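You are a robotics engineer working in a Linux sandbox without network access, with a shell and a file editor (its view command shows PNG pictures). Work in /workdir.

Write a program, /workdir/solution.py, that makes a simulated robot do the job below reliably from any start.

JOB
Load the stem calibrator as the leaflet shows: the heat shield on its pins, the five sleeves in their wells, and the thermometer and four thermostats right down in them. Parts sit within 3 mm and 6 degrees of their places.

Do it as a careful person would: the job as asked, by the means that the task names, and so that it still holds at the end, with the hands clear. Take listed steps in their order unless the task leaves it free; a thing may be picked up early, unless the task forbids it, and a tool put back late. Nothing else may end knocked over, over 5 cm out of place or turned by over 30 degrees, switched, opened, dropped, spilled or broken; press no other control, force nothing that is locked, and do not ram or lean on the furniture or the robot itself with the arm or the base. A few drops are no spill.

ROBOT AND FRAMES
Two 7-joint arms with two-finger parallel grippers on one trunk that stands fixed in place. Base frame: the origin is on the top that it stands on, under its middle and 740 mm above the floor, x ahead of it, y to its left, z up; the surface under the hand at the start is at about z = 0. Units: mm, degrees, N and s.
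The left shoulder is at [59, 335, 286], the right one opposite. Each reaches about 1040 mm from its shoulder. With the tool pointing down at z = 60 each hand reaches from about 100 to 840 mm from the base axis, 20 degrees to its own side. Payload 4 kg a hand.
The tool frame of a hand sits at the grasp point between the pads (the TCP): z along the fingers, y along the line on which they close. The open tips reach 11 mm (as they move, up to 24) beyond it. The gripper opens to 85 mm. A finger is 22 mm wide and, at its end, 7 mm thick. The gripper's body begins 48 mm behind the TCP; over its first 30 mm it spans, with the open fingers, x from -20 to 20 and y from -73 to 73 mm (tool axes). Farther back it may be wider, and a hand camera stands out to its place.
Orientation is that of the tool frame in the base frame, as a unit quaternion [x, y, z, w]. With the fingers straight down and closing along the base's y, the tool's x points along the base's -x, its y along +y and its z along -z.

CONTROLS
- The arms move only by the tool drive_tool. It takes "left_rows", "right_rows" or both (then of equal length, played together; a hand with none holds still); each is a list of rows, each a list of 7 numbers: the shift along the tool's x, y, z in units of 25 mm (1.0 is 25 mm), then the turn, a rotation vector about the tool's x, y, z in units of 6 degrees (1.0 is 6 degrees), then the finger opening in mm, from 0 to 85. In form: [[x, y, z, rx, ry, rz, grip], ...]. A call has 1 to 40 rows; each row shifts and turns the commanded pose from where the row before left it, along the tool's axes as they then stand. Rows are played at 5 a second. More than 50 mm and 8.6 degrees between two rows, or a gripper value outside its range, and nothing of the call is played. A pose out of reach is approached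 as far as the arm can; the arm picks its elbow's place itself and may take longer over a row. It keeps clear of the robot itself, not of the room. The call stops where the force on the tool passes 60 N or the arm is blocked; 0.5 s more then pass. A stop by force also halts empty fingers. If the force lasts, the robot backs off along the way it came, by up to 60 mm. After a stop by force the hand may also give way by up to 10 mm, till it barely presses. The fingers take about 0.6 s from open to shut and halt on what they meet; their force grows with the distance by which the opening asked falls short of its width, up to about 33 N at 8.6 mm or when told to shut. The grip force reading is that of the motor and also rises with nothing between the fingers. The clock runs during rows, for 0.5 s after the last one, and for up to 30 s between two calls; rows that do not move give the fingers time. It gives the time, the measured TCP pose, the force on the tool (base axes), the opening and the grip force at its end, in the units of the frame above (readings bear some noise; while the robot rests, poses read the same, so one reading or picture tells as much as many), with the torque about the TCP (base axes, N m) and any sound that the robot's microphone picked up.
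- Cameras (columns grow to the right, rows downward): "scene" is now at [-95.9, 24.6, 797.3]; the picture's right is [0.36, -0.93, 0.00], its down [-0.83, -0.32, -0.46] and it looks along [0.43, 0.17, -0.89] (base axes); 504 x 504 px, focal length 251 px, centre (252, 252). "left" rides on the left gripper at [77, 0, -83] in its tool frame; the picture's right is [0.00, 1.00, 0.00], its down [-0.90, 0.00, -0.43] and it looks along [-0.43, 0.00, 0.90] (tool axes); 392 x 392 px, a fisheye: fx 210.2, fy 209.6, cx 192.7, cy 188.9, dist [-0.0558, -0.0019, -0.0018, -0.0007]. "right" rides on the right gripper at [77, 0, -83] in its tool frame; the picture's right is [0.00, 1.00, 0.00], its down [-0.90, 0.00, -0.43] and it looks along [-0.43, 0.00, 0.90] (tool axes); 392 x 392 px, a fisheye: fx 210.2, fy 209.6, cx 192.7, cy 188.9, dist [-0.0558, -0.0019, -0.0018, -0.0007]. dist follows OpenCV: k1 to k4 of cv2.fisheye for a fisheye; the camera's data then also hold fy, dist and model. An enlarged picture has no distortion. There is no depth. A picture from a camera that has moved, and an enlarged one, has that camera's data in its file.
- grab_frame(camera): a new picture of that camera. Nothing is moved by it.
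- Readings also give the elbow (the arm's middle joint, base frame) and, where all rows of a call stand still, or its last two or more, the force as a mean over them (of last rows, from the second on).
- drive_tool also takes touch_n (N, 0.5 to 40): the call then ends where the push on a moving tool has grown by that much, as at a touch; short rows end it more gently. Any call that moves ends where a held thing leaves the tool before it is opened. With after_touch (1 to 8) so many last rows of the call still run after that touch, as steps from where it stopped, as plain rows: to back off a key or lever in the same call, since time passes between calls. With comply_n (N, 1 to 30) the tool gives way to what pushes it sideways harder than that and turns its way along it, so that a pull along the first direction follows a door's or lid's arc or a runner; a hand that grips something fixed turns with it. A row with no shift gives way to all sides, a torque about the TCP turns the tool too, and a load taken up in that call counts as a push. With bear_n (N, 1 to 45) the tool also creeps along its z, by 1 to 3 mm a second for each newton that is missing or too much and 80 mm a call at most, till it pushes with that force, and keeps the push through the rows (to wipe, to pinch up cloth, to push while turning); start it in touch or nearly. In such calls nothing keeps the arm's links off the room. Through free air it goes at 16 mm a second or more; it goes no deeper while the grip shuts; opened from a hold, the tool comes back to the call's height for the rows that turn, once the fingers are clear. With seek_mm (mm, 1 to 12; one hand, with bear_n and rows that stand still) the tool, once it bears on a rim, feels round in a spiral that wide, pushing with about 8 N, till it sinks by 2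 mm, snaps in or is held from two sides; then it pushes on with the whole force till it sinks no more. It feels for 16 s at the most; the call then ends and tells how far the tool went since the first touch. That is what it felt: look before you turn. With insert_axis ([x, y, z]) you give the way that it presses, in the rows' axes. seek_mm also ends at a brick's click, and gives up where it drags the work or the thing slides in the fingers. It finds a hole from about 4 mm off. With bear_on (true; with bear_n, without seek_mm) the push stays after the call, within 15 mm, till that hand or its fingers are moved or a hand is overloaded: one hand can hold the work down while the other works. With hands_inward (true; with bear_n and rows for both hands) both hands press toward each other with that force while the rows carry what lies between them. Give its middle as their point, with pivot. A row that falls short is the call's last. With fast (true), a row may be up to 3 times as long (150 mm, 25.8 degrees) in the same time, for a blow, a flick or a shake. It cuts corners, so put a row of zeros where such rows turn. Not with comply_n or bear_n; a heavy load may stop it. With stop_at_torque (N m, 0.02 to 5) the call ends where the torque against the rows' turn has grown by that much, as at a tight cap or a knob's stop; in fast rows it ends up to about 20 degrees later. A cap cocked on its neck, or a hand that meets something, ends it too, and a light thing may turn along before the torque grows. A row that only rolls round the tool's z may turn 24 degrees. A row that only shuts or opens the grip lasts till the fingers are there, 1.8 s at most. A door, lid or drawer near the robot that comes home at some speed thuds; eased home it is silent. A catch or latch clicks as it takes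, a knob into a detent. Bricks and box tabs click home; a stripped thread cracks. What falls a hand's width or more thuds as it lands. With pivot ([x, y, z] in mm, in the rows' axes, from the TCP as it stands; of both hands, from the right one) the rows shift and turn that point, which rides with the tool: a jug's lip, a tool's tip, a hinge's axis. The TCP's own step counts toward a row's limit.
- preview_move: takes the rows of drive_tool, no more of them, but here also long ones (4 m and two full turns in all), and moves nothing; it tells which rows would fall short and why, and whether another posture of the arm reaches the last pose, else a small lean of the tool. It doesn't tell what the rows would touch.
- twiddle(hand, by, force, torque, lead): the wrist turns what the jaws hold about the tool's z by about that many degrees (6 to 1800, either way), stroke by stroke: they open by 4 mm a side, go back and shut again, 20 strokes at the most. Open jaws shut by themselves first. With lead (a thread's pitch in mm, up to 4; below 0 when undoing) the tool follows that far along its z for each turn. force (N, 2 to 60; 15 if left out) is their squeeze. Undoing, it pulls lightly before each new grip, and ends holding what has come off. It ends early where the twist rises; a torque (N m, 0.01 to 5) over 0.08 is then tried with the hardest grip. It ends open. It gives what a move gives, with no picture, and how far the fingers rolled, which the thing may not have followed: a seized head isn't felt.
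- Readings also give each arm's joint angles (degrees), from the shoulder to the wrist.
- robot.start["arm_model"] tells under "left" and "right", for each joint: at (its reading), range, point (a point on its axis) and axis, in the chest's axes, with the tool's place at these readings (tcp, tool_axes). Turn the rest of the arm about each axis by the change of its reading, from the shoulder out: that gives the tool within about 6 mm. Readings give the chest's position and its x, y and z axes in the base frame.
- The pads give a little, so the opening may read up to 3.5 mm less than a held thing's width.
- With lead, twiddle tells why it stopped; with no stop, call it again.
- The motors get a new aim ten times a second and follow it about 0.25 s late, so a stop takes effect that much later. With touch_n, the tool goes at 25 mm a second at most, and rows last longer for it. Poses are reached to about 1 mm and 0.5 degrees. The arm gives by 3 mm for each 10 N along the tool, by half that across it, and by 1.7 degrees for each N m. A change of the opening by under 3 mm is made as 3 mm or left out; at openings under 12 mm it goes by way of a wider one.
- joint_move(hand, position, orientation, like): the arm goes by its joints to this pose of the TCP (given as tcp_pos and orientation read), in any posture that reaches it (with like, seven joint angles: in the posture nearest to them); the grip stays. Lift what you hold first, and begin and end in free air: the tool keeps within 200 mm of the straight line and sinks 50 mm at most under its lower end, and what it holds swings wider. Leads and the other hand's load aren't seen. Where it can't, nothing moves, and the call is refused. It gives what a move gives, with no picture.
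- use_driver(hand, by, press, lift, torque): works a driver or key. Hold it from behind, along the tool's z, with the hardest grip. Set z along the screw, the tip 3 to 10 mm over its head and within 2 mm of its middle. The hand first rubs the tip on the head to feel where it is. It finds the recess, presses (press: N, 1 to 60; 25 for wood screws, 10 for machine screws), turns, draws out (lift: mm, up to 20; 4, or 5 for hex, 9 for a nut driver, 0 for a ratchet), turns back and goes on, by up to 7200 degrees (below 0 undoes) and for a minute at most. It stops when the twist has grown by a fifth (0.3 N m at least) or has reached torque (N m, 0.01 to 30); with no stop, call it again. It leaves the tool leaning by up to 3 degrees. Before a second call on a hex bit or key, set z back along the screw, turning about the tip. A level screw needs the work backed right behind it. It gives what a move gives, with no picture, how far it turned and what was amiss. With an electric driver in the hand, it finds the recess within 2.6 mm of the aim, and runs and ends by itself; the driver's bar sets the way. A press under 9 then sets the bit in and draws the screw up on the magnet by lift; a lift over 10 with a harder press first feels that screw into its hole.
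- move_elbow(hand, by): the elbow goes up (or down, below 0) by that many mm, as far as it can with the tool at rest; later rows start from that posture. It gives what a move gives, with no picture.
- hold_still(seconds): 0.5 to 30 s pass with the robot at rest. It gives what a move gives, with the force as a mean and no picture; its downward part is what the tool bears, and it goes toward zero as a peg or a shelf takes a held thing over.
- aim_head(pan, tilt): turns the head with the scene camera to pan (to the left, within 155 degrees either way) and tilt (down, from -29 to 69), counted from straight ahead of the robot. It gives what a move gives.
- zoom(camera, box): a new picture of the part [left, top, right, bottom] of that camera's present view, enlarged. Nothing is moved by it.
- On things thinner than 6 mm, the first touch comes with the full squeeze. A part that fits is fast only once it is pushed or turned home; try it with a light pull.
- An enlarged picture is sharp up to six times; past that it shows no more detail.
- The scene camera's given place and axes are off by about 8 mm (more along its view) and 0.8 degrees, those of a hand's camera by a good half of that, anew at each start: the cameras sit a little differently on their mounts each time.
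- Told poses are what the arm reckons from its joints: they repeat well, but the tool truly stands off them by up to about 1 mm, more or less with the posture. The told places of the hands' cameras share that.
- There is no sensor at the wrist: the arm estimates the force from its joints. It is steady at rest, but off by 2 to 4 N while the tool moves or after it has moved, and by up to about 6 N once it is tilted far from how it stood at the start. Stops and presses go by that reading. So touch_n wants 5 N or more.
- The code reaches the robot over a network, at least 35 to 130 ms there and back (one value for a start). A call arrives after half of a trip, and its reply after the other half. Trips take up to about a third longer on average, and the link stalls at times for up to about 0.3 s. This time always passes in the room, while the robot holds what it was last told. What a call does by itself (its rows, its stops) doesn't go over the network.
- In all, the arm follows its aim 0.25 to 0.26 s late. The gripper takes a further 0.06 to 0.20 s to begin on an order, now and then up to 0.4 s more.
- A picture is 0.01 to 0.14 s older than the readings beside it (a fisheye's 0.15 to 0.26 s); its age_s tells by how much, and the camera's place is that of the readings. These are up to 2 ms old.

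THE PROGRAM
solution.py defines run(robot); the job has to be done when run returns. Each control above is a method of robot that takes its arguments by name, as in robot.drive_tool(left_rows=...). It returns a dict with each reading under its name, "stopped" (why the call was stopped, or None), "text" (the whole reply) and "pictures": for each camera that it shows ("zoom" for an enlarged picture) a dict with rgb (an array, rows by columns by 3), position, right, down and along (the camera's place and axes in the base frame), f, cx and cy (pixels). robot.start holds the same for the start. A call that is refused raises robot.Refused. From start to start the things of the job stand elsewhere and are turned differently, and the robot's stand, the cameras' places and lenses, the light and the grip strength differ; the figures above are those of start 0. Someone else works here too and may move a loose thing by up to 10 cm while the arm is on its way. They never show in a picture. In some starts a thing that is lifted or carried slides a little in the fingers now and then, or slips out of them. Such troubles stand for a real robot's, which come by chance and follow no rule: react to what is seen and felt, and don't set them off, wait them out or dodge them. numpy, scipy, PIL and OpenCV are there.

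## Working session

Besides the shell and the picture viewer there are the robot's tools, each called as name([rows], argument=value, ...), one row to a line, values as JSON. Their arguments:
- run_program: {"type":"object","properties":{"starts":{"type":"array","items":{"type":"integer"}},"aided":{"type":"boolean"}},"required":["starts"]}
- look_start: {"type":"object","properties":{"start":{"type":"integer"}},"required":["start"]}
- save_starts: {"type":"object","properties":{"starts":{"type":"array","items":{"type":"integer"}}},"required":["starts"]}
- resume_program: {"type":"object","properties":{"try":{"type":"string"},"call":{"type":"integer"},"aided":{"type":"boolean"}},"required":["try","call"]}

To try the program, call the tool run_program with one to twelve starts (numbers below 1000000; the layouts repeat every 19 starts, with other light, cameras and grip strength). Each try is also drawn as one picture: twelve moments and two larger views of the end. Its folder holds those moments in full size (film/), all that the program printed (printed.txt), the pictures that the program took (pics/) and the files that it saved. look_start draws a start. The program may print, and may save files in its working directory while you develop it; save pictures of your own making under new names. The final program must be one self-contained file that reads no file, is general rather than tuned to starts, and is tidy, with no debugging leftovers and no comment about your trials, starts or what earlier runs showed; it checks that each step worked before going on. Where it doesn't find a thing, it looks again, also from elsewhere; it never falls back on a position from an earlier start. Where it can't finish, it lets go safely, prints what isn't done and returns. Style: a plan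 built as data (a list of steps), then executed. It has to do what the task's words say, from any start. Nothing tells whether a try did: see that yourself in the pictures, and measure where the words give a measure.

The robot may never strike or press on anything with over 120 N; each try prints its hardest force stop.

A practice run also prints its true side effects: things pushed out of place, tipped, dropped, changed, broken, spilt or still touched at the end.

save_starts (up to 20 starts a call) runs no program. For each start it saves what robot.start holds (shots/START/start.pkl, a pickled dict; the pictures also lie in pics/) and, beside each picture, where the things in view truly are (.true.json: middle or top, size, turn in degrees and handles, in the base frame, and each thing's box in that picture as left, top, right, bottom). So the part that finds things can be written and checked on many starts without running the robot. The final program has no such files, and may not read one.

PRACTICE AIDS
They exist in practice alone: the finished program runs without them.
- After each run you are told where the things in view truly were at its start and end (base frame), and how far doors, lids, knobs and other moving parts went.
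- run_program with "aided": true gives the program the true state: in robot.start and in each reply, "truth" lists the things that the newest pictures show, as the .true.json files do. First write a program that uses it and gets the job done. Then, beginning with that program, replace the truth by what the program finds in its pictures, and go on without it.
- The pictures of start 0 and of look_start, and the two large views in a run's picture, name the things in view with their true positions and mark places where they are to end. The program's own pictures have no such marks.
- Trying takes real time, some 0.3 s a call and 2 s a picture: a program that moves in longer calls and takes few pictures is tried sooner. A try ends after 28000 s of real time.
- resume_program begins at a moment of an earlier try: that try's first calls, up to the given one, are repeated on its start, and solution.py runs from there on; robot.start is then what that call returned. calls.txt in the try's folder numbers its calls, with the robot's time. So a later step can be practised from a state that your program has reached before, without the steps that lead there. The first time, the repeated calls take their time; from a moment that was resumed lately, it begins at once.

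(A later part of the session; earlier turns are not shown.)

run_program(starts=[100,101,102,103,104,105,106,107,108,109,110,111])

```text
start 100: the program ran to its end; ended at 415 s after 272 calls; force stops 0; side effects: none; picture: runs/027_start100/film.png
truly, at the start (base frame, mm): heat shield middle [193.0, 160.0, 14.0], turned -138.0 degrees; green well sleeve middle [426.0, 244.0, 41.0], turned -135.0 degrees; white well sleeve middle [506.0, 323.0, 41.0], turned -135.0 degrees; red well sleeve middle [466.0, 284.0, 41.0], turned -135.0 degrees; black well sleeve middle [452.0, 337.0, 41.0], turned -135.0 degrees; purple well sleeve middle [412.0, 298.0, 41.0], turned -135.0 degrees; reference thermometer middle [30.0, -152.0, 53.0], turned -135.0 degrees; orange stem thermostat middle [70.0, -112.0, 57.0], turned -135.0 degrees; yellow stem thermostat middle [16.0, -98.0, 57.0], turned -135.0 degrees; blue stem thermostat middle [56.0, -59.0, 57.0], turned -135.0 degrees; green stem thermostat middle [110.0, -73.0, 57.0], turned -135.0 degrees; calibrator leaflet middle [469.0, -78.0, 133.0], turned -148.0 degrees
truly, at the end (base frame, mm): heat shield middle [262.0, 92.0, 76.0], turned -135.0 degrees; green well sleeve middle [301.0, 132.0, 57.0], turned -130.0 degrees; white well sleeve middle [342.0, 171.0, 57.0], turned -125.0 degrees; red well sleeve middle [223.0, 52.0, 57.0], turned -136.0 degrees; black well sleeve middle [261.0, 92.0, 57.0], turned -135.0 degrees; purple well sleeve middle [182.0, 13.0, 57.0], turned -135.0 degrees; reference thermometer middle [261.0, 92.0, 70.0], turned -135.0 degrees; orange stem thermostat middle [342.0, 171.0, 74.0], turned -135.0 degrees; yellow stem thermostat middle [223.0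, 53.0, 74.0], turned -136.0 degrees; blue stem thermostat middle [301.0, 132.0, 74.0], turned -136.0 degrees; green stem thermostat middle [182.0, 14.0, 74.0], turned -136.0 degrees; calibrator leaflet middle [469.0, -78.0, 133.0], turned -148.0 degrees
The calibrator is loaded.

start 101: the program ran to its end; ended at 408 s after 268 calls; force stops 0; side effects: none; picture: runs/027_start101/film.png
truly, at the start (base frame, mm): heat shield middle [139.0, 154.0, 12.0], turned -135.0 degrees; green well sleeve middle [426.0, 244.0, 41.0], turned -135.0 degrees; white well sleeve middle [506.0, 323.0, 41.0], turned -135.0 degrees; red well sleeve middle [466.0, 284.0, 41.0], turned -135.0 degrees; black well sleeve middle [452.0, 337.0, 41.0], turned -135.0 degrees; purple well sleeve middle [412.0, 298.0, 41.0], turned -135.0 degrees; reference thermometer middle [30.0, -152.0, 53.0], turned -135.0 degrees; orange stem thermostat middle [70.0, -112.0, 57.0], turned -135.0 degrees; yellow stem thermostat middle [16.0, -98.0, 57.0], turned -135.0 degrees; blue stem thermostat middle [56.0, -59.0, 57.0], turned -135.0 degrees; green stem thermostat middle [110.0, -73.0, 57.0], turned -135.0 degrees; calibrator leaflet middle [491.0, -41.0, 133.0], turned -153.0 degrees
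truly, at the end (base frame, mm): heat shield middle [262.0, 92.0, 76.0], turned -135.0 degrees; green well sleeve middle [301.0, 131.0, 57.0], turned -134.0 degrees; white well sleeve middle [341.0, 172.0, 57.0], turned -133.0 degrees; red well sleeve middle [222.0, 53.0, 57.0], turned -135.0 degrees; black well sleeve middle [262.0, 91.0, 57.0], turned -134.0 degrees; purple well sleeve middle [182.0, 13.0, 57.0], turned -136.0 degrees; reference thermometer middle [262.0, 91.0, 70.0], turned -133.0 degrees; orange stem thermostat middle [341.0, 172.0, 74.0], turned -135.0 degrees; yellow stem thermostat middle [222.0, 53.0, 74.0], turned -136.0 degrees; blue stem thermostat middle [301.0, 131.0, 74.0], turned -135.0 degrees; green stem thermostat middle [183.0, 13.0, 74.0], turned -136.0 degrees
The calibrator is loaded.

start 102: the program ran to its end; ended at 515 s after 334 calls; force stops 0; side effects: none; picture: runs/027_start102/film.png
truly, at the start (base frame, mm): heat shield middle [132.0, 165.0, 10.0], turned -138.0 degrees; green well sleeve middle [426.0, 244.0, 41.0], turned -135.0 degrees; white well sleeve middle [506.0, 323.0, 41.0], turned -135.0 degrees; red well sleeve middle [466.0, 284.0, 41.0], turned -135.0 degrees; black well sleeve middle [452.0, 337.0, 41.0], turned -135.0 degrees; purple well sleeve middle [412.0, 298.0, 41.0], turned -135.0 degrees; reference thermometer middle [30.0, -152.0, 53.0], turned -135.0 degrees; orange stem thermostat middle [70.0, -112.0, 57.0], turned -135.0 degrees; yellow stem thermostat middle [16.0, -98.0, 57.0], turned -135.0 degrees; blue stem thermostat middle [56.0, -59.0, 57.0], turned -135.0 degrees; green stem thermostat middle [110.0, -73.0, 57.0], turned -135.0 degrees;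 calibrator leaflet middle [482.0, -28.0, 133.0], turned -141.0 degrees
truly, at the end (base frame, mm): heat shield middle [262.0, 92.0, 76.0], turned -135.0 degrees; green well sleeve middle [301.0, 131.0, 57.0], turned -135.0 degrees; white well sleeve middle [341.0, 171.0, 57.0], turned -134.0 degrees; red well sleeve middle [222.0, 53.0, 57.0], turned -135.0 degrees; black well sleeve middle [262.0, 92.0, 57.0], turned -137.0 degrees; purple well sleeve middle [182.0, 13.0, 57.0], turned -136.0 degrees; reference thermometer middle [262.0, 93.0, 70.0], turned -135.0 degrees; orange stem thermostat middle [341.0, 172.0, 74.0], turned -135.0 degrees; yellow stem thermostat middle [222.0, 53.0, 74.0], turned -134.0 degrees; blue stem thermostat middle [301.0, 132.0, 74.0], turned -135.0 degrees; green stem thermostat middle [183.0, 14.0, 74.0], turned -134.0 degrees
will look again: the shield is not where it was
will look again: the right arm does not reach [167. 265.  92.]
will look again: the right arm was stopped: stopped in row 5 (right hand): the held thing left the tool; the commanded pose is now the measured one
The calibrator is loaded.

start 103: the program ran to its end; ended at 423 s after 278 calls; force stops 0; side effects: none; picture: runs/027_start103/film.png
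truly, at the start (base frame, mm): heat shield middle [145.0, 159.0, 12.0], turned -135.0 degrees; green well sleeve middle [426.0, 244.0, 41.0], turned -135.0 degrees; white well sleeve middle [506.0, 323.0, 41.0], turned -135.0 degrees; red well sleeve middle [466.0, 284.0, 41.0], turned -135.0 degrees; black well sleeve middle [452.0, 337.0, 41.0], turned -135.0 degrees; purple well sleeve middle [412.0, 298.0, 41.0], turned -135.0 degrees; reference thermometer middle [30.0, -152.0, 53.0], turned -135.0 degrees; orange stem thermostat middle [70.0, -112.0, 57.0], turned -135.0 degrees; yellow stem thermostat middle [16.0, -98.0, 57.0], turned -135.0 degrees; blue stem thermostat middle [56.0, -59.0, 57.0], turned -135.0 degrees; green stem thermostat middle [110.0, -73.0, 57.0], turned -135.0 degrees; calibrator leaflet middle [474.0, 39.0, 133.0], turned -126.0 degrees
truly, at the end (base frame, mm): heat shield middle [262.0, 93.0, 76.0], turned -135.0 degrees; green well sleeve middle [301.0, 132.0, 57.0], turned -133.0 degrees; white well sleeve middle [341.0, 172.0, 57.0], turned -135.0 degrees; red well sleeve middle [222.0, 53.0, 57.0], turned -136.0 degrees; black well sleeve middle [262.0, 91.0, 57.0], turned -135.0 degrees; purple well sleeve middle [182.0, 13.0, 57.0], turned -130.0 degrees; reference thermometer middle [262.0, 91.0, 70.0], turned -134.0 degrees; orange stem thermostat middle [341.0, 172.0, 74.0], turned -130.0 degrees; yellow stem thermostat middle [222.0, 53.0, 74.0], turned -130.0 degrees; blue stem thermostat middle [300.0, 131.0, 74.0], turned -136.0 degrees; green stem thermostat middle [182.0, 13.0, 74.0], turned -136.0 degrees
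The calibrator is loaded.

start 104: the program ran to its end; ended at 437 s after 291 calls; force stops 0; side effects: none; picture: runs/027_start104/film.png
truly, at the start (base frame, mm): heat shield middle [210.0, 201.0, 14.0], turned -137.0 degrees; green well sleeve middle [426.0, 244.0, 41.0], turned -135.0 degrees; white well sleeve middle [506.0, 323.0, 41.0], turned -135.0 degrees; red well sleeve middle [466.0, 284.0, 41.0], turned -135.0 degrees; black well sleeve middle [452.0, 337.0, 41.0], turned -135.0 degrees; purple well sleeve middle [412.0, 298.0, 41.0], turned -135.0 degrees; reference thermometer middle [30.0, -152.0, 53.0], turned -135.0 degrees; orange stem thermostat middle [70.0, -112.0, 57.0], turned -135.0 degrees; yellow stem thermostat middle [16.0, -98.0, 57.0], turned -135.0 degrees; blue stem thermostat middle [56.0, -59.0, 57.0], turned -135.0 degrees; green stem thermostat middle [110.0, -73.0, 57.0], turned -135.0 degrees; calibrator leaflet middle [496.0, 22.0, 133.0], turned -147.0 degrees
truly, at the end (base frame, mm): heat shield middle [262.0, 92.0, 76.0], turned -135.0 degrees; green well sleeve middle [301.0, 131.0, 57.0], turned -135.0 degrees; white well sleeve middle [341.0, 171.0, 57.0], turned -135.0 degrees; red well sleeve middle [222.0, 53.0, 57.0], turned -125.0 degrees; black well sleeve middle [262.0, 92.0, 57.0], turned -134.0 degrees; purple well sleeve middle [183.0, 13.0, 57.0], turned -135.0 degrees; reference thermometer middle [262.0, 92.0, 70.0], turned -138.0 degrees; orange stem thermostat middle [341.0, 171.0, 74.0], turned -136.0 degrees; yellow stem thermostat middle [223.0, 53.0, 74.0], turned -136.0 degrees; blue stem thermostat middle [301.0, 131.0, 74.0], turned -135.0 degrees; green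 stem thermostat middle [183.0, 13.0, 74.0], turned -129.0 degrees
will look again: the left arm was stopped: stopped in row 5 (left hand): the held thing left the tool; the commanded pose is now the measured one
The calibrator is loaded.

start 105: the program ran to its end; ended at 448 s after 284 calls; force stops 0; side effects: none; picture: runs/027_start105/film.png
truly, at the start (base frame, mm): heat shield middle [173.0, 174.0, 14.0], turned -138.0 degrees; green well sleeve middle [462.0, 279.0, 41.0], turned -135.0 degrees; white well sleeve middle [541.0, 359.0, 41.0], turned -135.0 degrees; red well sleeve middle [501.0, 319.0, 41.0], turned -135.0 degrees; black well sleeve middle [487.0, 373.0, 41.0], turned -135.0 degrees; purple well sleeve middle [448.0, 333.0, 41.0], turned -135.0 degrees; reference thermometer middle [66.0, -117.0, 53.0], turned -135.0 degrees; orange stem thermostat middle [105.0, -77.0, 57.0], turned -135.0 degrees; yellow stem thermostat middle [52.0, -63.0, 57.0], turned -135.0 degrees; blue stem thermostat middle [91.0, -23.0, 57.0], turned -135.0 degrees; green stem thermostat middle [145.0, -37.0, 57.0], turned -135.0 degrees; calibrator leaflet middle [527.0, -58.0, 133.0], turned -146.0 degrees
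truly, at the end (base frame, mm): heat shield middle [297.0, 128.0, 76.0], turned -135.0 degrees; green well sleeve middle [337.0, 167.0, 57.0], turned -134.0 degrees; white well sleeve middle [377.0, 207.0, 57.0], turned -133.0 degrees; red well sleeve middle [258.0, 88.0, 57.0], turned -134.0 degrees; black well sleeve middle [297.0, 128.0, 57.0], turned -136.0 degrees; purple well sleeve middle [218.0, 48.0, 57.0], turned -135.0 degrees; reference thermometer middle [297.0, 128.0, 70.0], turned -137.0 degrees; orange stem thermostat middle [377.0, 207.0, 74.0], turned -135.0 degrees; yellow stem thermostat middle [258.0, 88.0, 74.0], turned -136.0 degrees; blue stem thermostat middle [337.0, 167.0, 74.0], turned -136.0 degrees; green stem thermostat middle [219.0, 48.0, 74.0], turned -135.0 degrees
The calibrator is loaded.

start 106: the program ran to its end; ended at 427 s after 273 calls; force stops 0; side effects: none; picture: runs/027_start106/film.png
truly, at the start (base frame, mm): heat shield middle [199.0, 219.0, 12.0], turned -144.0 degrees; green well sleeve middle [426.0, 244.0, 41.0], turned -135.0 degrees; white well sleeve middle [506.0, 323.0, 41.0], turned -135.0 degrees; red well sleeve middle [466.0, 284.0, 41.0], turned -135.0 degrees; black well sleeve middle [452.0, 337.0, 41.0], turned -135.0 degrees; purple well sleeve middle [412.0, 298.0, 41.0], turned -135.0 degrees; reference thermometer middle [30.0, -152.0, 53.0], turned -135.0 degrees; orange stem thermostat middle [70.0, -112.0, 57.0], turned -135.0 degrees; yellow stem thermostat middle [16.0, -98.0, 57.0], turned -135.0 degrees; blue stem thermostat middle [56.0, -59.0, 57.0], turned -135.0 degrees; green stem thermostat middle [110.0, -73.0, 57.0], turned -135.0 degrees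; calibrator leaflet middle [465.0, 16.0, 133.0], turned -134.0 degrees
truly, at the end (base frame, mm): heat shield middle [261.0, 92.0, 76.0], turned -135.0 degrees; green well sleeve middle [301.0, 132.0, 57.0], turned -135.0 degrees; white well sleeve middle [341.0, 172.0, 57.0], turned -140.0 degrees; red well sleeve middle [222.0, 53.0, 57.0], turned -134.0 degrees; black well sleeve middle [262.0, 91.0, 57.0], turned -140.0 degrees; purple well sleeve middle [183.0, 13.0, 57.0], turned -135.0 degrees; reference thermometer middle [262.0, 91.0, 70.0], turned -135.0 degrees; orange stem thermostat middle [341.0, 172.0, 74.0], turned -136.0 degrees; yellow stem thermostat middle [222.0, 53.0, 74.0], turned -136.0 degrees; blue stem thermostat middle [301.0, 132.0, 74.0], turned -136.0 degrees; green stem thermostat middle [183.0, 13.0, 74.0], turned -136.0 degrees
The calibrator is loaded.

start 107: the program ran to its end; ended at 431 s after 279 calls; force stops 0; side effects: none; picture: runs/027_start107/film.png
truly, at the start (base frame, mm): heat shield middle [204.0, 213.0, 12.0], turned -150.0 degrees; green well sleeve middle [426.0, 244.0, 41.0], turned -135.0 degrees; white well sleeve middle [506.0, 323.0, 41.0], turned -135.0 degrees; red well sleeve middle [466.0, 284.0, 41.0], turned -135.0 degrees; black well sleeve middle [452.0, 337.0, 41.0], turned -135.0 degrees; purple well sleeve middle [412.0, 298.0, 41.0], turned -135.0 degrees; reference thermometer middle [30.0, -152.0, 53.0], turned -135.0 degrees; orange stem thermostat middle [70.0, -112.0, 57.0], turned -135.0 degrees; yellow stem thermostat middle [16.0, -98.0, 57.0], turned -135.0 degrees; blue stem thermostat middle [56.0, -59.0, 57.0], turned -135.0 degrees; green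 stem thermostat middle [110.0, -73.0, 57.0], turned -135.0 degrees; calibrator leaflet middle [459.0, -78.0, 133.0], turned -130.0 degrees
truly, at the end (base frame, mm): heat shield middle [262.0, 92.0, 76.0], turned -135.0 degrees; green well sleeve middle [302.0, 132.0, 57.0], turned -132.0 degrees; white well sleeve middle [341.0, 171.0, 57.0], turned -134.0 degrees; red well sleeve middle [222.0, 53.0, 57.0], turned -134.0 degrees; black well sleeve middle [262.0, 91.0, 57.0], turned -135.0 degrees; purple well sleeve middle [182.0, 12.0, 57.0], turned -135.0 degrees; reference thermometer middle [262.0, 91.0, 70.0], turned -135.0 degrees; orange stem thermostat middle [342.0, 171.0, 74.0], turned -135.0 degrees; yellow stem thermostat middle [223.0, 53.0, 74.0], turned -136.0 degrees; blue stem thermostat middle [302.0, 132.0, 74.0], turned -136.0 degrees; green stem thermostat middle [182.0, 12.0, 74.0], turned -135.0 degrees; calibrator leaflet middle [459.0, -78.0, 133.0], turned -130.0 degrees
The calibrator is loaded.

start 108: the program ran to its end; ended at 437 s after 293 calls; force stops 0; side effects: none; picture: runs/027_start108/film.png
truly, at the start (base frame, mm): heat shield middle [147.0, 152.0, 14.0], turned -127.0 degrees; green well sleeve middle [426.0, 244.0, 41.0], turned -135.0 degrees; white well sleeve middle [506.0, 323.0, 41.0], turned -135.0 degrees; red well sleeve middle [466.0, 284.0, 41.0], turned -135.0 degrees; black well sleeve middle [452.0, 337.0, 41.0], turned -135.0 degrees; purple well sleeve middle [412.0, 298.0, 41.0], turned -135.0 degrees; reference thermometer middle [30.0, -152.0, 53.0], turned -135.0 degrees; orange stem thermostat middle [70.0, -112.0, 57.0], turned -135.0 degrees; yellow stem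 thermostat middle [16.0, -98.0, 57.0], turned -135.0 degrees; blue stem thermostat middle [56.0, -59.0, 57.0], turned -135.0 degrees; green stem thermostat middle [110.0, -73.0, 57.0], turned -135.0 degrees; calibrator leaflet middle [491.0, 25.0, 133.0], turned -125.0 degrees
truly, at the end (base frame, mm): heat shield middle [262.0, 92.0, 76.0], turned -135.0 degrees; green well sleeve middle [302.0, 131.0, 57.0], turned -135.0 degrees; white well sleeve middle [341.0, 172.0, 57.0], turned -134.0 degrees; red well sleeve middle [222.0, 53.0, 57.0], turned -140.0 degrees; black well sleeve middle [262.0, 92.0, 57.0], turned -136.0 degrees; purple well sleeve middle [182.0, 13.0, 57.0], turned -135.0 degrees; reference thermometer middle [262.0, 92.0, 70.0], turned -135.0 degrees; orange stem thermostat middle [341.0, 172.0, 74.0], turned -135.0 degrees; yellow stem thermostat middle [222.0, 53.0, 74.0], turned -135.0 degrees; blue stem thermostat middle [301.0, 131.0, 74.0], turned -128.0 degrees; green stem thermostat middle [182.0, 14.0, 74.0], turned -135.0 degrees
will look again: the left arm was stopped: stopped in row 5 (left hand): the held thing left the tool; the commanded pose is now the measured one
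will look again: the left arm was stopped: stopped in row 5 (left hand): the held thing left the tool; the commanded pose is now the measured one
The calibrator is loaded.

start 109: the program ran to its end; ended at 463 s after 313 calls; force stops 0; side effects: none; picture: runs/027_start109/film.png
truly, at the start (base frame, mm): heat shield middle [202.0, 218.0, 12.0], turned -157.0 degrees; green well sleeve middle [426.0, 244.0, 41.0], turned -135.0 degrees; white well sleeve middle [506.0, 323.0, 41.0], turned -135.0 degrees; red well sleeve middle [466.0, 284.0, 41.0], turned -135.0 degrees; black well sleeve middle [452.0, 337.0, 41.0], turned -135.0 degrees; purple well sleeve middle [412.0, 298.0, 41.0], turned -135.0 degrees; reference thermometer middle [30.0, -152.0, 53.0], turned -135.0 degrees; orange stem thermostat middle [70.0, -112.0, 57.0], turned -135.0 degrees; yellow stem thermostat middle [16.0, -98.0, 57.0], turned -135.0 degrees; blue stem thermostat middle [56.0, -59.0, 57.0], turned -135.0 degrees; green stem thermostat middle [110.0, -73.0, 57.0], turned -135.0 degrees; calibrator leaflet middle [429.0, -81.0, 133.0], turned -123.0 degrees
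truly, at the end (base frame, mm): heat shield middle [262.0, 92.0, 76.0], turned -135.0 degrees; green well sleeve middle [301.0, 132.0, 57.0], turned -134.0 degrees; white well sleeve middle [341.0, 172.0, 57.0], turned -134.0 degrees; red well sleeve middle [223.0, 52.0, 57.0], turned -141.0 degrees; black well sleeve middle [261.0, 92.0, 57.0], turned -133.0 degrees; purple well sleeve middle [182.0, 13.0, 57.0], turned -135.0 degrees; reference thermometer middle [261.0, 92.0, 70.0], turned -137.0 degrees; orange stem thermostat middle [341.0, 172.0, 74.0], turned -135.0 degrees; yellow stem thermostat middle [223.0, 52.0, 74.0], turned -136.0 degrees; blue stem thermostat middle [300.0, 132.0, 74.0], turned -136.0 degrees; green stem thermostat middle [182.0, 13.0, 74.0], turned -136.0 degrees; calibrator leaflet middle [429.0, -81.0, 133.0], turned -123.0 degrees
will look again: the right arm was stopped: stopped in row 7 (right hand): the held thing left the tool; the commanded pose is now the measured one
will look again: the left arm was stopped: stopped in row 5 (left hand): the held thing left the tool; the commanded pose is now the measured one
The calibrator is loaded.

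start 110: the program ran to its end; ended at 448 s after 288 calls; force stops 0; side effects: none; picture: runs/027_start110/film.png
truly, at the start (base frame, mm): heat shield middle [186.0, 164.0, 14.0], turned -130.0 degrees; green well sleeve middle [426.0, 244.0, 41.0], turned -135.0 degrees; white well sleeve middle [506.0, 323.0, 41.0], turned -135.0 degrees; red well sleeve middle [466.0, 284.0, 41.0], turned -135.0 degrees; black well sleeve middle [452.0, 337.0, 41.0], turned -135.0 degrees; purple well sleeve middle [412.0, 298.0, 41.0], turned -135.0 degrees; reference thermometer middle [30.0, -152.0, 53.0], turned -135.0 degrees; orange stem thermostat middle [70.0, -112.0, 57.0], turned -135.0 degrees; yellow stem thermostat middle [16.0, -98.0, 57.0], turned -135.0 degrees; blue stem thermostat middle [56.0, -59.0, 57.0], turned -135.0 degrees; green stem thermostat middle [110.0, -73.0, 57.0], turned -135.0 degrees; calibrator leaflet middle [510.0, -71.0, 133.0], turned -137.0 degrees
truly, at the end (base frame, mm): heat shield middle [262.0, 92.0, 76.0], turned -135.0 degrees; green well sleeve middle [301.0, 132.0, 57.0], turned -135.0 degrees; white well sleeve middle [341.0, 172.0, 57.0], turned -134.0 degrees; red well sleeve middle [222.0, 53.0, 57.0], turned -137.0 degrees; black well sleeve middle [261.0, 92.0, 57.0], turned -135.0 degrees; purple well sleeve middle [182.0, 13.0, 57.0], turned -135.0 degrees; reference thermometer middle [262.0, 92.0, 70.0], turned -135.0 degrees; orange stem thermostat middle [341.0, 172.0, 74.0], turned -135.0 degrees; yellow stem thermostat middle [222.0, 53.0, 74.0], turned -136.0 degrees; blue stem thermostat middle [301.0, 132.0, 74.0], turned -134.0 degrees; green stem thermostat middle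 [182.0, 14.0, 74.0], turned -136.0 degrees; calibrator leaflet middle [510.0, -71.0, 133.0], turned -137.0 degrees
The calibrator is loaded.

start 111: the program ran to its end; ended at 437 s after 284 calls; force stops 0; side effects: none; picture: runs/027_start111/film.png
truly, at the start (base frame, mm): heat shield middle [203.0, 211.0, 12.0], turned -149.0 degrees; green well sleeve middle [426.0, 244.0, 41.0], turned -135.0 degrees; white well sleeve middle [506.0, 323.0, 41.0], turned -135.0 degrees; red well sleeve middle [466.0, 284.0, 41.0], turned -135.0 degrees; black well sleeve middle [452.0, 337.0, 41.0], turned -135.0 degrees; purple well sleeve middle [412.0, 298.0, 41.0], turned -135.0 degrees; reference thermometer middle [30.0, -152.0, 53.0], turned -135.0 degrees; orange stem thermostat middle [70.0, -112.0, 57.0], turned -135.0 degrees; yellow stem thermostat middle [16.0, -98.0, 57.0], turned -135.0 degrees; blue stem thermostat middle [56.0, -59.0, 57.0], turned -135.0 degrees; green stem thermostat middle [110.0, -73.0, 57.0], turned -135.0 degrees; calibrator leaflet middle [466.0, -93.0, 133.0], turned -126.0 degrees
truly, at the end (base frame, mm): heat shield middle [262.0, 92.0, 76.0], turned -135.0 degrees; green well sleeve middle [301.0, 132.0, 57.0], turned -135.0 degrees; white well sleeve middle [341.0, 172.0, 57.0], turned -134.0 degrees; red well sleeve middle [222.0, 53.0, 57.0], turned -137.0 degrees; black well sleeve middle [262.0, 92.0, 57.0], turned -135.0 degrees; purple well sleeve middle [183.0, 13.0, 57.0], turned -136.0 degrees; reference thermometer middle [262.0, 92.0, 70.0], turned -136.0 degrees; orange stem thermostat middle [341.0, 172.0, 74.0], turned -135.0 degrees; yellow stem thermostat middle [222.0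, 53.0, 74.0], turned -135.0 degrees; blue stem thermostat middle [301.0, 132.0, 74.0], turned -134.0 degrees; green stem thermostat middle [183.0, 13.0, 74.0], turned -135.0 degrees; calibrator leaflet middle [466.0, -93.0, 133.0], turned -126.0 degrees
The calibrator is loaded.
```

```bash
cd /workdir && cat dev/build.sh && wc -l src/*.py && cat src/a_imports.py src/b_geom.py src/c_view.py src/c_zdebug.py
```

```text
#!/bin/bash
cd /workdir
if [ "$1" = final ]; then
  cat $(ls src/*.py | grep -v zdebug) | grep -v '^ *note(' > solution.py
else
  cat src/*.py dev/wrap.py "$@" > solution.py
fi
python3 -m py_compile solution.py && wc -l solution.py
   56 src/a_imports.py
   79 src/b_geom.py
  176 src/c_view.py
    4 src/c_zdebug.py
  186 src/d_robot.py
  172 src/e_find.py
  396 src/f_job.py
   42 src/g_plan.py
 1111 total
from collections import namedtuple

import cv2
import numpy as np
from scipy.ndimage import gaussian_filter1d
from scipy.spatial.transform import Rotation

# ---------------------------------------------------------------- the things (mm)

# The calibrator. Its x runs along the wells towards the end that has the outer pin.
TOP = 72.0
BLOCK_HALF = np.array([168.0, 45.0])
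WELLS = np.array([112.0, 56.0, 0.0, -56.0, -112.0])
WELL_RADIUS = 8.5
PINS = np.array([[138.0, -14.0, 0.0], [-84.0, -14.0, 0.0]])
PIN_HEIGHT = 14.0

SHIELD_HALF = np.array([148.0, 25.0])
SHIELD_THICKNESS = 8.0
RACK_TOP = 65.0
NEEDLE = 31.5  # degrees from the calibrator's x to the needle of a cold dial that faces its front

# Sleeves and instruments are a round head on a stem; their origin is the middle of the top face.
# radius, head: the head's radius and height; stem: the stem's radius; rings: radii of the
# circles on the top face; band: where that face shows the colour; racked, seated: its height
# in the rack and in the calibrator; hold: how far above it the TCP is in a grasp.
Part = namedtuple("Part", "name colour well length radius head stem rings band racked seated hold")


def sleeve(name, colour, well, mouth):
    return Part(name, colour, well, 72.0, 13.0, 12.0, 8.0, (13.0, mouth), (8.5, 11.5), 77.0, 92.7, 13.0)


def thermostat(name, colour, well, stem):
    return Part(name, colour, well, 95.0, 16.0, 22.0, stem, (16.0, 13.0, 1.6), (13.8, 15.2), 104.0, 121.3, 6.5)


def thermometer(name, colour, well, stem):
    return Part(name, colour, well, 87.0, 16.0, 14.0, stem, (16.0, 1.6), (13.8, 15.2), 96.0, 113.3, 9.5)


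# What goes into which well, as the leaflet shows it.
SLEEVES = [
    sleeve("white sleeve", (200, 194, 182), well=0, mouth=7.3),
    sleeve("green sleeve", (54, 154, 73), well=1, mouth=4.4),
    sleeve("black sleeve", (60, 56, 52), well=2, mouth=5.0),
    sleeve("red sleeve", (204, 49, 39), well=3, mouth=6.6),
    sleeve("purple sleeve", (116, 69, 144), well=4, mouth=5.6),
]
INSTRUMENTS = [
    thermostat("orange thermostat", (226, 132, 78), well=0, stem=4.5),
    thermostat("blue thermostat", (100, 124, 190), well=1, stem=1.8),
    thermometer("reference thermometer", (150, 150, 150), well=2, stem=2.3),
    thermostat("yellow thermostat", (228, 195, 91), well=3, stem=3.8),
    thermostat("green thermostat", (93, 165, 101), well=4, stem=3.0),
]

# ---------------------------------------------------------------- geometry

UP = np.array([0.0, 0.0, 1.0])


def unit(v):
    return v / np.maximum(np.linalg.norm(v, axis=-1, keepdims=True), 1e-12)


def turn(degrees):
    """Rotation matrix of a rotation vector that is given in degrees."""
    return Rotation.from_rotvec(np.radians(degrees)).as_matrix()


def level(v):
    return unit(np.array([v[0], v[1], 0.0]))


def at_height(p, z):
    return np.array([p[0], p[1], z], float)


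def axes(x, z):
    """Right-handed axes with exactly this z and about this x."""
    z = unit(z)
    y = unit(np.cross(z, x))
    return np.column_stack([np.cross(y, z), y, z])


class Pose:
    """A place p and axes R."""

    def __init__(self, p, R):
        self.p, self.R = np.array(p, float), np.array(R, float)

    def __matmul__(self, other):
        return Pose(self.point(other.p), self.R @ other.R)

    def point(self, local):
        return self.p + np.asarray(local, float) @ self.R.T

    def local(self, point):
        return (np.asarray(point, float) - self.p) @ self.R

    def inverse(self):
        return Pose(-self.p @ self.R, self.R.T)

    def shifted(self, by):
        return Pose(self.p + by, self.R)

    def at_height(self, z):
        return Pose(at_height(self.p, z), self.R)

    def nudged(self, x):
        """Shifted by x[:3] (mm) and turned by x[3:6] (degrees), in its own axes."""
        return self @ Pose(x[:3], turn(x[3:6]))

    def turn_to(self, other):
        return np.degrees(Rotation.from_matrix(self.R.T @ other.R).as_rotvec())


def circle(centre, radius, count=36, start=0.0, stop=360.0):
    """Points and tangents of a circle (or arc) that lies across the z axis."""
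    a = np.radians(start + (stop - start) * (np.arange(count) + 0.5) / count)
    out = np.column_stack([np.cos(a), np.sin(a), 0 * a])
    return np.asarray(centre, float) + radius * out, np.cross(UP, out)


def segment(a, b, count):
    """Points and tangents of a straight edge."""
    a, b = np.array(a, float), np.array(b, float)
    t = (np.arange(count)[:, None] + 0.5) / count
    return a + t * (b - a), np.tile(unit(b - a), (count, 1))


def join(curves):
    return tuple(np.vstack(column) for column in zip(*curves))


# ---------------------------------------------------------------- pictures

class View:
    """A picture with its camera; mount corrects the camera's told pose."""

    def __init__(self, picture, mount):
        self.picture, self.rgb = picture, np.asarray(picture["rgb"], np.float32)
        self.told = Pose(picture["position"], np.column_stack(
            [picture["right"], picture["down"], picture["along"]]))
        self.pose = self.told.nudged(mount)
        self.focal = np.array([picture["f"], picture.get("fy", picture["f"])])
        self.centre = np.array([picture["cx"], picture["cy"]]) - 0.5
        self.dist = picture["dist"] if picture.get("model") == "fisheye" else None

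    def remounted(self, mount):
        return View(self.picture, mount)

    def pixels(self, local):
        """Where points, given in the camera's axes, lie in the picture."""
        x, depth = local[..., :2], local[..., 2:]
        if self.dist is None:
            return x / np.maximum(depth, 1e-3) * self.focal + self.centre
        r = np.linalg.norm(x, axis=-1, keepdims=True) + 1e-9
        t = np.minimum(np.arctan2(r, depth), 1.45)
        t = t * (1 + sum(k * t ** (2 * i + 2) for i, k in enumerate(self.dist)))
        return x / r * t * self.focal + self.centre

    def towards(self, point, height):
        """Where the line of sight to the point has this height."""
        ray = point - self.pose.p
        return self.pose.p + ray * (height - self.pose.p[2]) / ray[2]

    def inside(self, local):
        uv = self.pixels(local)
        return (uv.min(-1) > 1) & (uv.max(-1) < len(self.rgb) - 2)

    def sample(self, local):
        uv = self.pixels(local).astype(np.float32)
        return cv2.remap(self.rgb, uv[..., 0], uv[..., 1], cv2.INTER_LINEAR,
                         borderMode=cv2.BORDER_REPLICATE)

    def colours(self, points):
        return self.sample(self.pose.local(points)[None])[0]

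    def pixel_size(self, local):
        return np.median(np.linalg.norm(local, axis=-1)) / self.focal[0]

    def box(self, points):
        """The square of this picture that holds the points, for a zoom."""
        size = len(self.rgb)
        uv = np.clip(self.pixels(self.pose.local(points)), 0, size)
        low, high = uv.min(0), uv.max(0)
        side = int(np.clip((high - low).max(), size / 6 + 1, 0.75 * size))
        corner = np.clip((low + high - side) / 2, 0, size - side).astype(int)
        return [int(v) for v in (*corner, *(corner + side))]


class Map:
    """A view redrawn as seen from straight above, true to scale at one height."""

    def __init__(self, view, centre, half, step):
        ticks = np.arange(-half, half + step / 2, step)
        x, y = np.meshgrid(ticks, ticks)
        self.points = np.dstack([x, y, 0 * x]) + centre
        local = view.pose.local(self.points)
        self.view, self.step, self.origin = view, step, self.points[0, 0]
        self.rgb, self.seen = view.sample(local), view.inside(local)

    def ring(self, inner, outer):
        """Kernel that averages over a ring, with the bearing of each of its cells."""
        n = int(np.ceil(outer / self.step)) + 1
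        y, x = np.mgrid[-n:n + 1, -n:n + 1] * self.step
        r = np.hypot(x, y)
        cover = np.clip(np.minimum(r - inner, outer - r) / self.step + 0.5, 0, 1)
        return (cover / cover.sum()).astype(np.float32), np.arctan2(y, x).astype(np.float32)

    def ring_mean(self, image, inner, outer):
        return cv2.filter2D(image, -1, self.ring(inner, outer)[0])

    def roundness(self, radius):
        """For each cell, how well the edges round it follow a circle of this radius (0 to 1)."""
        image = cv2.GaussianBlur(np.log(self.rgb + 12), (0, 0), 0.8)
        gy, gx = np.gradient(image, self.step, axis=(0, 1))
        a, b = (gx * gx - gy * gy).sum(-1), (2 * gx * gy).sum(-1)
        scale = np.hypot(a, b) + 0.04 ** 2
        ring, bearing = self.ring(radius - 0.8, radius + 0.8)
        return (cv2.filter2D(a / scale, -1, ring * np.cos(2 * bearing))
                + cv2.filter2D(b / scale, -1, ring * np.sin(2 * bearing))) * self.seen

    def peaks(self, score, apart, count):
        """The highest peaks of a score as (point, height), best first."""
        n = 2 * int(apart / self.step) + 1
        rows, columns = np.nonzero((score >= cv2.dilate(score, np.ones((n, n), np.uint8))) & (score > 0))
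        order = np.argsort(-score[rows, columns])[:count]
        return [(self.points[rows[i], columns[i]], float(score[rows[i], columns[i]])) for i in order]

    def values(self, image, points):
        cells = np.rint((points - self.origin)[..., :2] / self.step).astype(int)
        cells = np.clip(cells, 0, len(image) - 1)
        return image[cells[..., 1], cells[..., 0]]


def light(rgb):
    return (rgb / 255) ** 2.2


def edge_slopes(view, points, tangents, reach):
    """Colour profiles across a curve: offsets, directions, colours and their slopes."""
    step = 0.5 * view.pixel_size(points)
    count = int(reach / step) + 6
    offsets = np.arange(-count, count + 1) * step
    across = unit(np.cross(points, tangents))
    line = points[:, None] + across[:, None] * offsets[None, :, None]
    return offsets, across, view.sample(line), view.inside(line).all(1)


def find_edges(view, points, tangents, reach, feature):
    """Offsets (mm) to the best edge across each point of a curve, and a weight for each.

    With a feature, the edge is where it falls towards the outside of the curve;
    without one, any change of colour counts.
    """
    offsets, across, colours, seen = edge_slopes(view, points, tangents, reach)

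    def slope(values):
        if feature is None:
            return np.linalg.norm(gaussian_filter1d(values, 2, axis=1, order=1), axis=-1)
        return -gaussian_filter1d(feature(values), 2, axis=1, order=1)

    rough, fine = slope(np.log(colours + 20)), slope(light(colours))
    best = (rough * np.exp(-0.5 * (offsets / reach) ** 2) * (np.abs(offsets) <= reach)).argmax(1)
    close = np.abs(np.arange(len(offsets)) - best[:, None]) <= 5
    share = np.maximum(fine, 0) ** 2 * close + 1e-15 * close
    strength = np.maximum(rough[np.arange(len(best)), best], 0)
    weight = seen * strength ** 2 / (strength ** 2 + 0.012 ** 2)
    return (share @ offsets) / share.sum(1), across, weight


def fit_edges(views, model, spread, reaches, feature=None):
    """Fit the parameters x of a model to the edges in the views.

    model(x, view) gives points and tangents in the camera's axes; x starts at zero
    and is expected within spread. Returns x, and for each view how far each point
    lies off its edge (mm; infinite where none is seen).
    """
    spread = np.asarray(spread, float)
    x = np.zeros(len(spread))
    for reach in reaches:
        planes, weights = [], []
        for view in views:
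            points, tangents = model(x, view)
            offset, across, weight = find_edges(view, points, tangents, reach, feature)
            planes.append(unit(np.cross(points + across * offset[:, None], tangents)))
            weights.append(weight)
        planes, weights = np.vstack(planes), np.concatenate(weights)

        def misses(x):
            return (np.vstack([model(x, view)[0] for view in views]) * planes).sum(1)

        miss = misses(x)
        slopes = np.column_stack([(misses(x + 1e-3 * e) - miss) / 1e-3 for e in np.eye(len(x))])
        change = np.zeros(len(x))
        for scale in np.geomspace(reach, max(reach / 8, 0.15), 8):
            w = weights / (1 + ((miss + slopes @ change) / scale) ** 2) ** 2 / 0.5 ** 2
            change = -np.linalg.solve(slopes.T * w @ slopes + np.diag(spread ** -2),
                                      slopes.T @ (w * miss) + x * spread ** -2)
        x = x + change
    return x, np.where(weights > 0.4, np.abs(misses(x)), np.inf).reshape(len(views), -1)


def seen_from(camera, pose, curve):
    """A curve that is fixed to a pose, in the axes of a camera."""
    relative = camera.inverse() @ pose
    return relative.point(curve[0]), curve[1] @ relative.R.T

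np.set_printoptions(suppress=True, precision=2, linewidth=200)
LOG = []
def note(*a):
    LOG.append(" ".join(str(np.round(x, 2)) if isinstance(x, (float, np.floating)) else str(x) for x in a))
```

```bash
cd /workdir && cat src/d_robot.py src/g_plan.py
```

```text
# ---------------------------------------------------------------- the robot

OPEN = 85.0
CLEAR = 150.0  # height of the TCP from which an empty hand passes over the calibrator and the racks
HOMES = {"left": ((350.0, 520.0, 390.0), (0.0, 4.0, 35.0, 89.0, -2.0, 87.0, 37.0)),
         "right": ((300.0, -300.0, 400.0), (25.0, -11.0, 14.0, 99.0, 2.0, 92.0, -12.0))}


class Trouble(Exception):
    """A step has not worked."""


def pointing_down(heading):
    """Tool axes with the fingers down and the camera towards the heading."""
    return axes(heading, -UP)


def finger_reach(opening):
    """How far the fingertips stand beyond the TCP."""
    return np.interp(opening, [26, 32, 50, 60, 70, 85], [23.9, 23.4, 20.9, 18.7, 16.2, 10.6])


def mirrored(x, y, z):
    return [(x, y, z), (x, -y, z), (-x, y, z), (-x, -y, z)]


def fingertips(opening):
    return mirrored(11, opening / 2, finger_reach(opening)) + mirrored(11, opening / 2 + 7, finger_reach(opening))


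def knuckles(opening):
    return mirrored(20, opening / 2 + 30.5, -31)


class Body:
    """The robot with its latest readings."""

    def __init__(self, robot):
        self.robot, self.readings = robot, robot.start

    def call(self, control, **arguments):
        try:
            reply = getattr(self.robot, control)(**arguments)
        except self.robot.Refused as refusal:
            raise Trouble(f"{control} was refused: {refusal}") from None
        self.readings = {**self.readings, **reply}
        return reply


class Camera:
    def __init__(self, body, name):
        self.body, self.name, self.mount = body, name, np.zeros(6)

    def look(self):
        return View(self.body.call("grab_frame", camera=self.name)["pictures"][self.name], self.mount)

    def zoom(self, view, points):
        """An enlarged picture of the part of the present view that holds the points."""
        reply = self.body.call("zoom", camera=self.name, box=view.box(points))
        return View(reply["pictures"]["zoom"], self.mount)


class Arm:
    """One arm; aim is the pose that it was last told to take."""

    def __init__(self, body, side):
        self.body, self.side = body, side
        self.camera = Camera(body, side)
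        self.aim, self.grip = self.pose, OPEN

    def reading(self, name):
        return self.body.readings[f"{self.side}_{name}"]

    @property
    def pose(self):
        return Pose(self.reading("tcp_pos"), Rotation.from_quat(self.reading("orientation")).as_matrix())

    def rows(self, goals, step, spin_step=8.0):
        rows, here = [], self.aim
        for goal in goals:
            shift, spin = goal.p - here.p, here.turn_to(goal)
            count = int(np.ceil(max(np.linalg.norm(shift) / step, np.linalg.norm(spin) / spin_step, 1)))
            for i in range(count):
                along = shift @ here.R @ turn(spin * i / count)
                rows.append([float(v) for v in (*along / count / 25, *spin / count / 6, self.grip)])
            here = goal
        return rows

    def drive(self, goals, step=40.0, rest=2, **options):
        """Go through the goals in straight lines. Returns why the arm stopped short, or None."""
        rows = self.rows(goals, step) + [[0.0] * 6 + [float(self.grip)]] * rest
        for first in range(0, len(rows), 40):
            reply = self.body.call("drive_tool", **{f"{self.side}_rows": rows[first:first + 40]}, **options)
            if reply["stopped"]:
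                self.aim = self.pose
                return reply["stopped"]
        self.aim = goals[-1] if goals else self.aim
        return None

    def miss(self, goal):
        return np.linalg.norm(self.pose.p - goal.p), np.linalg.norm(self.pose.turn_to(goal))

    def move(self, *goals, step=40.0, within=12.0):
        """A move through free air, which has to arrive."""
        stopped = self.drive(goals, step)
        if stopped:
            raise Trouble(f"the {self.side} arm was stopped: {stopped}")
        distance, angle = self.miss(goals[-1])
        if distance > 1.5 or angle > 0.8:
            self.aim = self.pose
        if distance > within:
            raise Trouble(f"the {self.side} arm does not reach {np.round(goals[-1].p)}")

    def settle(self, goal):
        """Come to the goal as closely as the arm can."""
        self.move(goal, step=15.0)
        for _ in range(2):
            distance, angle = self.miss(goal)
            if distance < 0.65 and angle < 0.5:
                return
            self.move(Pose(self.aim.p + goal.p - self.pose.p, goal.R), step=15.0)

    def route(self, goal):
        """Up, across and down to the goal."""
        height = max(self.aim.p[2], goal.p[2], CLEAR)
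        return self.aim.at_height(height), goal.at_height(height), goal

    def travel(self, goal, **options):
        self.move(*self.route(goal), **options)

    def feel(self, goal, step=2.5):
        """Go slowly to the goal, or until something is touched. Returns whether it was."""
        return self.drive([goal], step, rest=1, touch_n=7) is not None

    def seek(self):
        """Feel round for the hole under what the hand holds, and press it in."""
        down = [float(v) for v in -UP @ self.aim.R]
        self.drive([], rest=3, bear_n=10, seek_mm=3, insert_axis=down)
        self.aim = self.pose

    def reaches(self, *goals):
        rows = self.rows(goals, step=150.0, spin_step=30.0)
        return "every row is in reach" in self.body.call("preview_move", **{f"{self.side}_rows": rows})["text"]

    def fingers(self, opening):
        self.grip = opening
        self.drive([], rest=5)

    def grasp(self, width):
        """Shut on a thing of this width. Returns whether it is held."""
        self.fingers(width - 16)
        return self.holds(width)

    def holds(self, width):
        return abs(self.reading("gripper_width") - width) < 4

    def check_hold(self, width, name):
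        if not self.holds(width):
            raise Trouble(f"the {name} has slipped out of the {self.side} hand")

    def let_go(self):
        """Set down whatever the hand still holds, and open it."""
        self.fingers(self.grip)
        width = self.reading("gripper_width")
        if width > self.grip + 2:
            self.feel(self.aim.at_height(20), step=5.0)
            self.fingers(min(width + 14, OPEN))

    def look_at(self, point, heading, offset):
        """A picture from where the point lies at this offset from the TCP, or as near to that as can be."""
        R = pointing_down(heading)
        self.travel(Pose(point - R @ offset, R), within=np.inf)
        return self.camera.look()

    def park(self):
        """Go out of the way, with the joints in the middle of their ranges."""
        place, joints = HOMES[self.side]
        home = Pose(place, pointing_down(np.array([1.0, 0.0, 0.0])))
        if self.miss(home)[0] < 5:
            return
        self.travel(Pose(home.p, self.aim.R), within=np.inf)
        self.body.call("joint_move", hand=self.side, position=list(place), like=list(joints),
                       orientation=Rotation.from_matrix(home.R).as_quat().tolist())
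        self.aim = self.pose


# ---------------------------------------------------------------- the plan

Step = namedtuple("Step", "title action arguments", defaults=[()])

PLAN = [
    Step("take the hands out of the head's view", Job.clear_hands),
    Step("find the calibrator", Job.find_calibrator),
    Step("measure the wells with the left hand", Job.calibrate, ("left",)),
    Step("measure the wells with the right hand", Job.calibrate, ("right",)),
    Step("put the heat shield on its pins", Job.fit_heat_shield),
    Step("find the sleeves", Job.find_rack, (SLEEVES,)),
    Step("find the instruments", Job.find_rack, (INSTRUMENTS,)),
    *[Step(f"put the {part.name} into its well", Job.load, (part,)) for part in SLEEVES],
    *[Step(f"put the {part.name} into its sleeve", Job.load, (part,)) for part in INSTRUMENTS],
    Step("look the loaded calibrator over", Job.inspect),
    Step("take the hands clear", Job.clear_hands),
]


def give_up(job, steps, trouble):
    print("Stopped:", trouble)
    for step in steps:
        print("Not done:", step.title)
    for arm in (job.right, job.left):
        try:
            arm.let_go()
            arm.park()
        except Trouble as further:
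            print(f"The {arm.side} hand is not clear:", further)


def run(robot):
    job = Job(robot)
    for index, step in enumerate(PLAN):
        try:
            step.action(job, *step.arguments)
        except Trouble as trouble:
            give_up(job, PLAN[index:], trouble)
            return
    print("The calibrator is loaded.")
```

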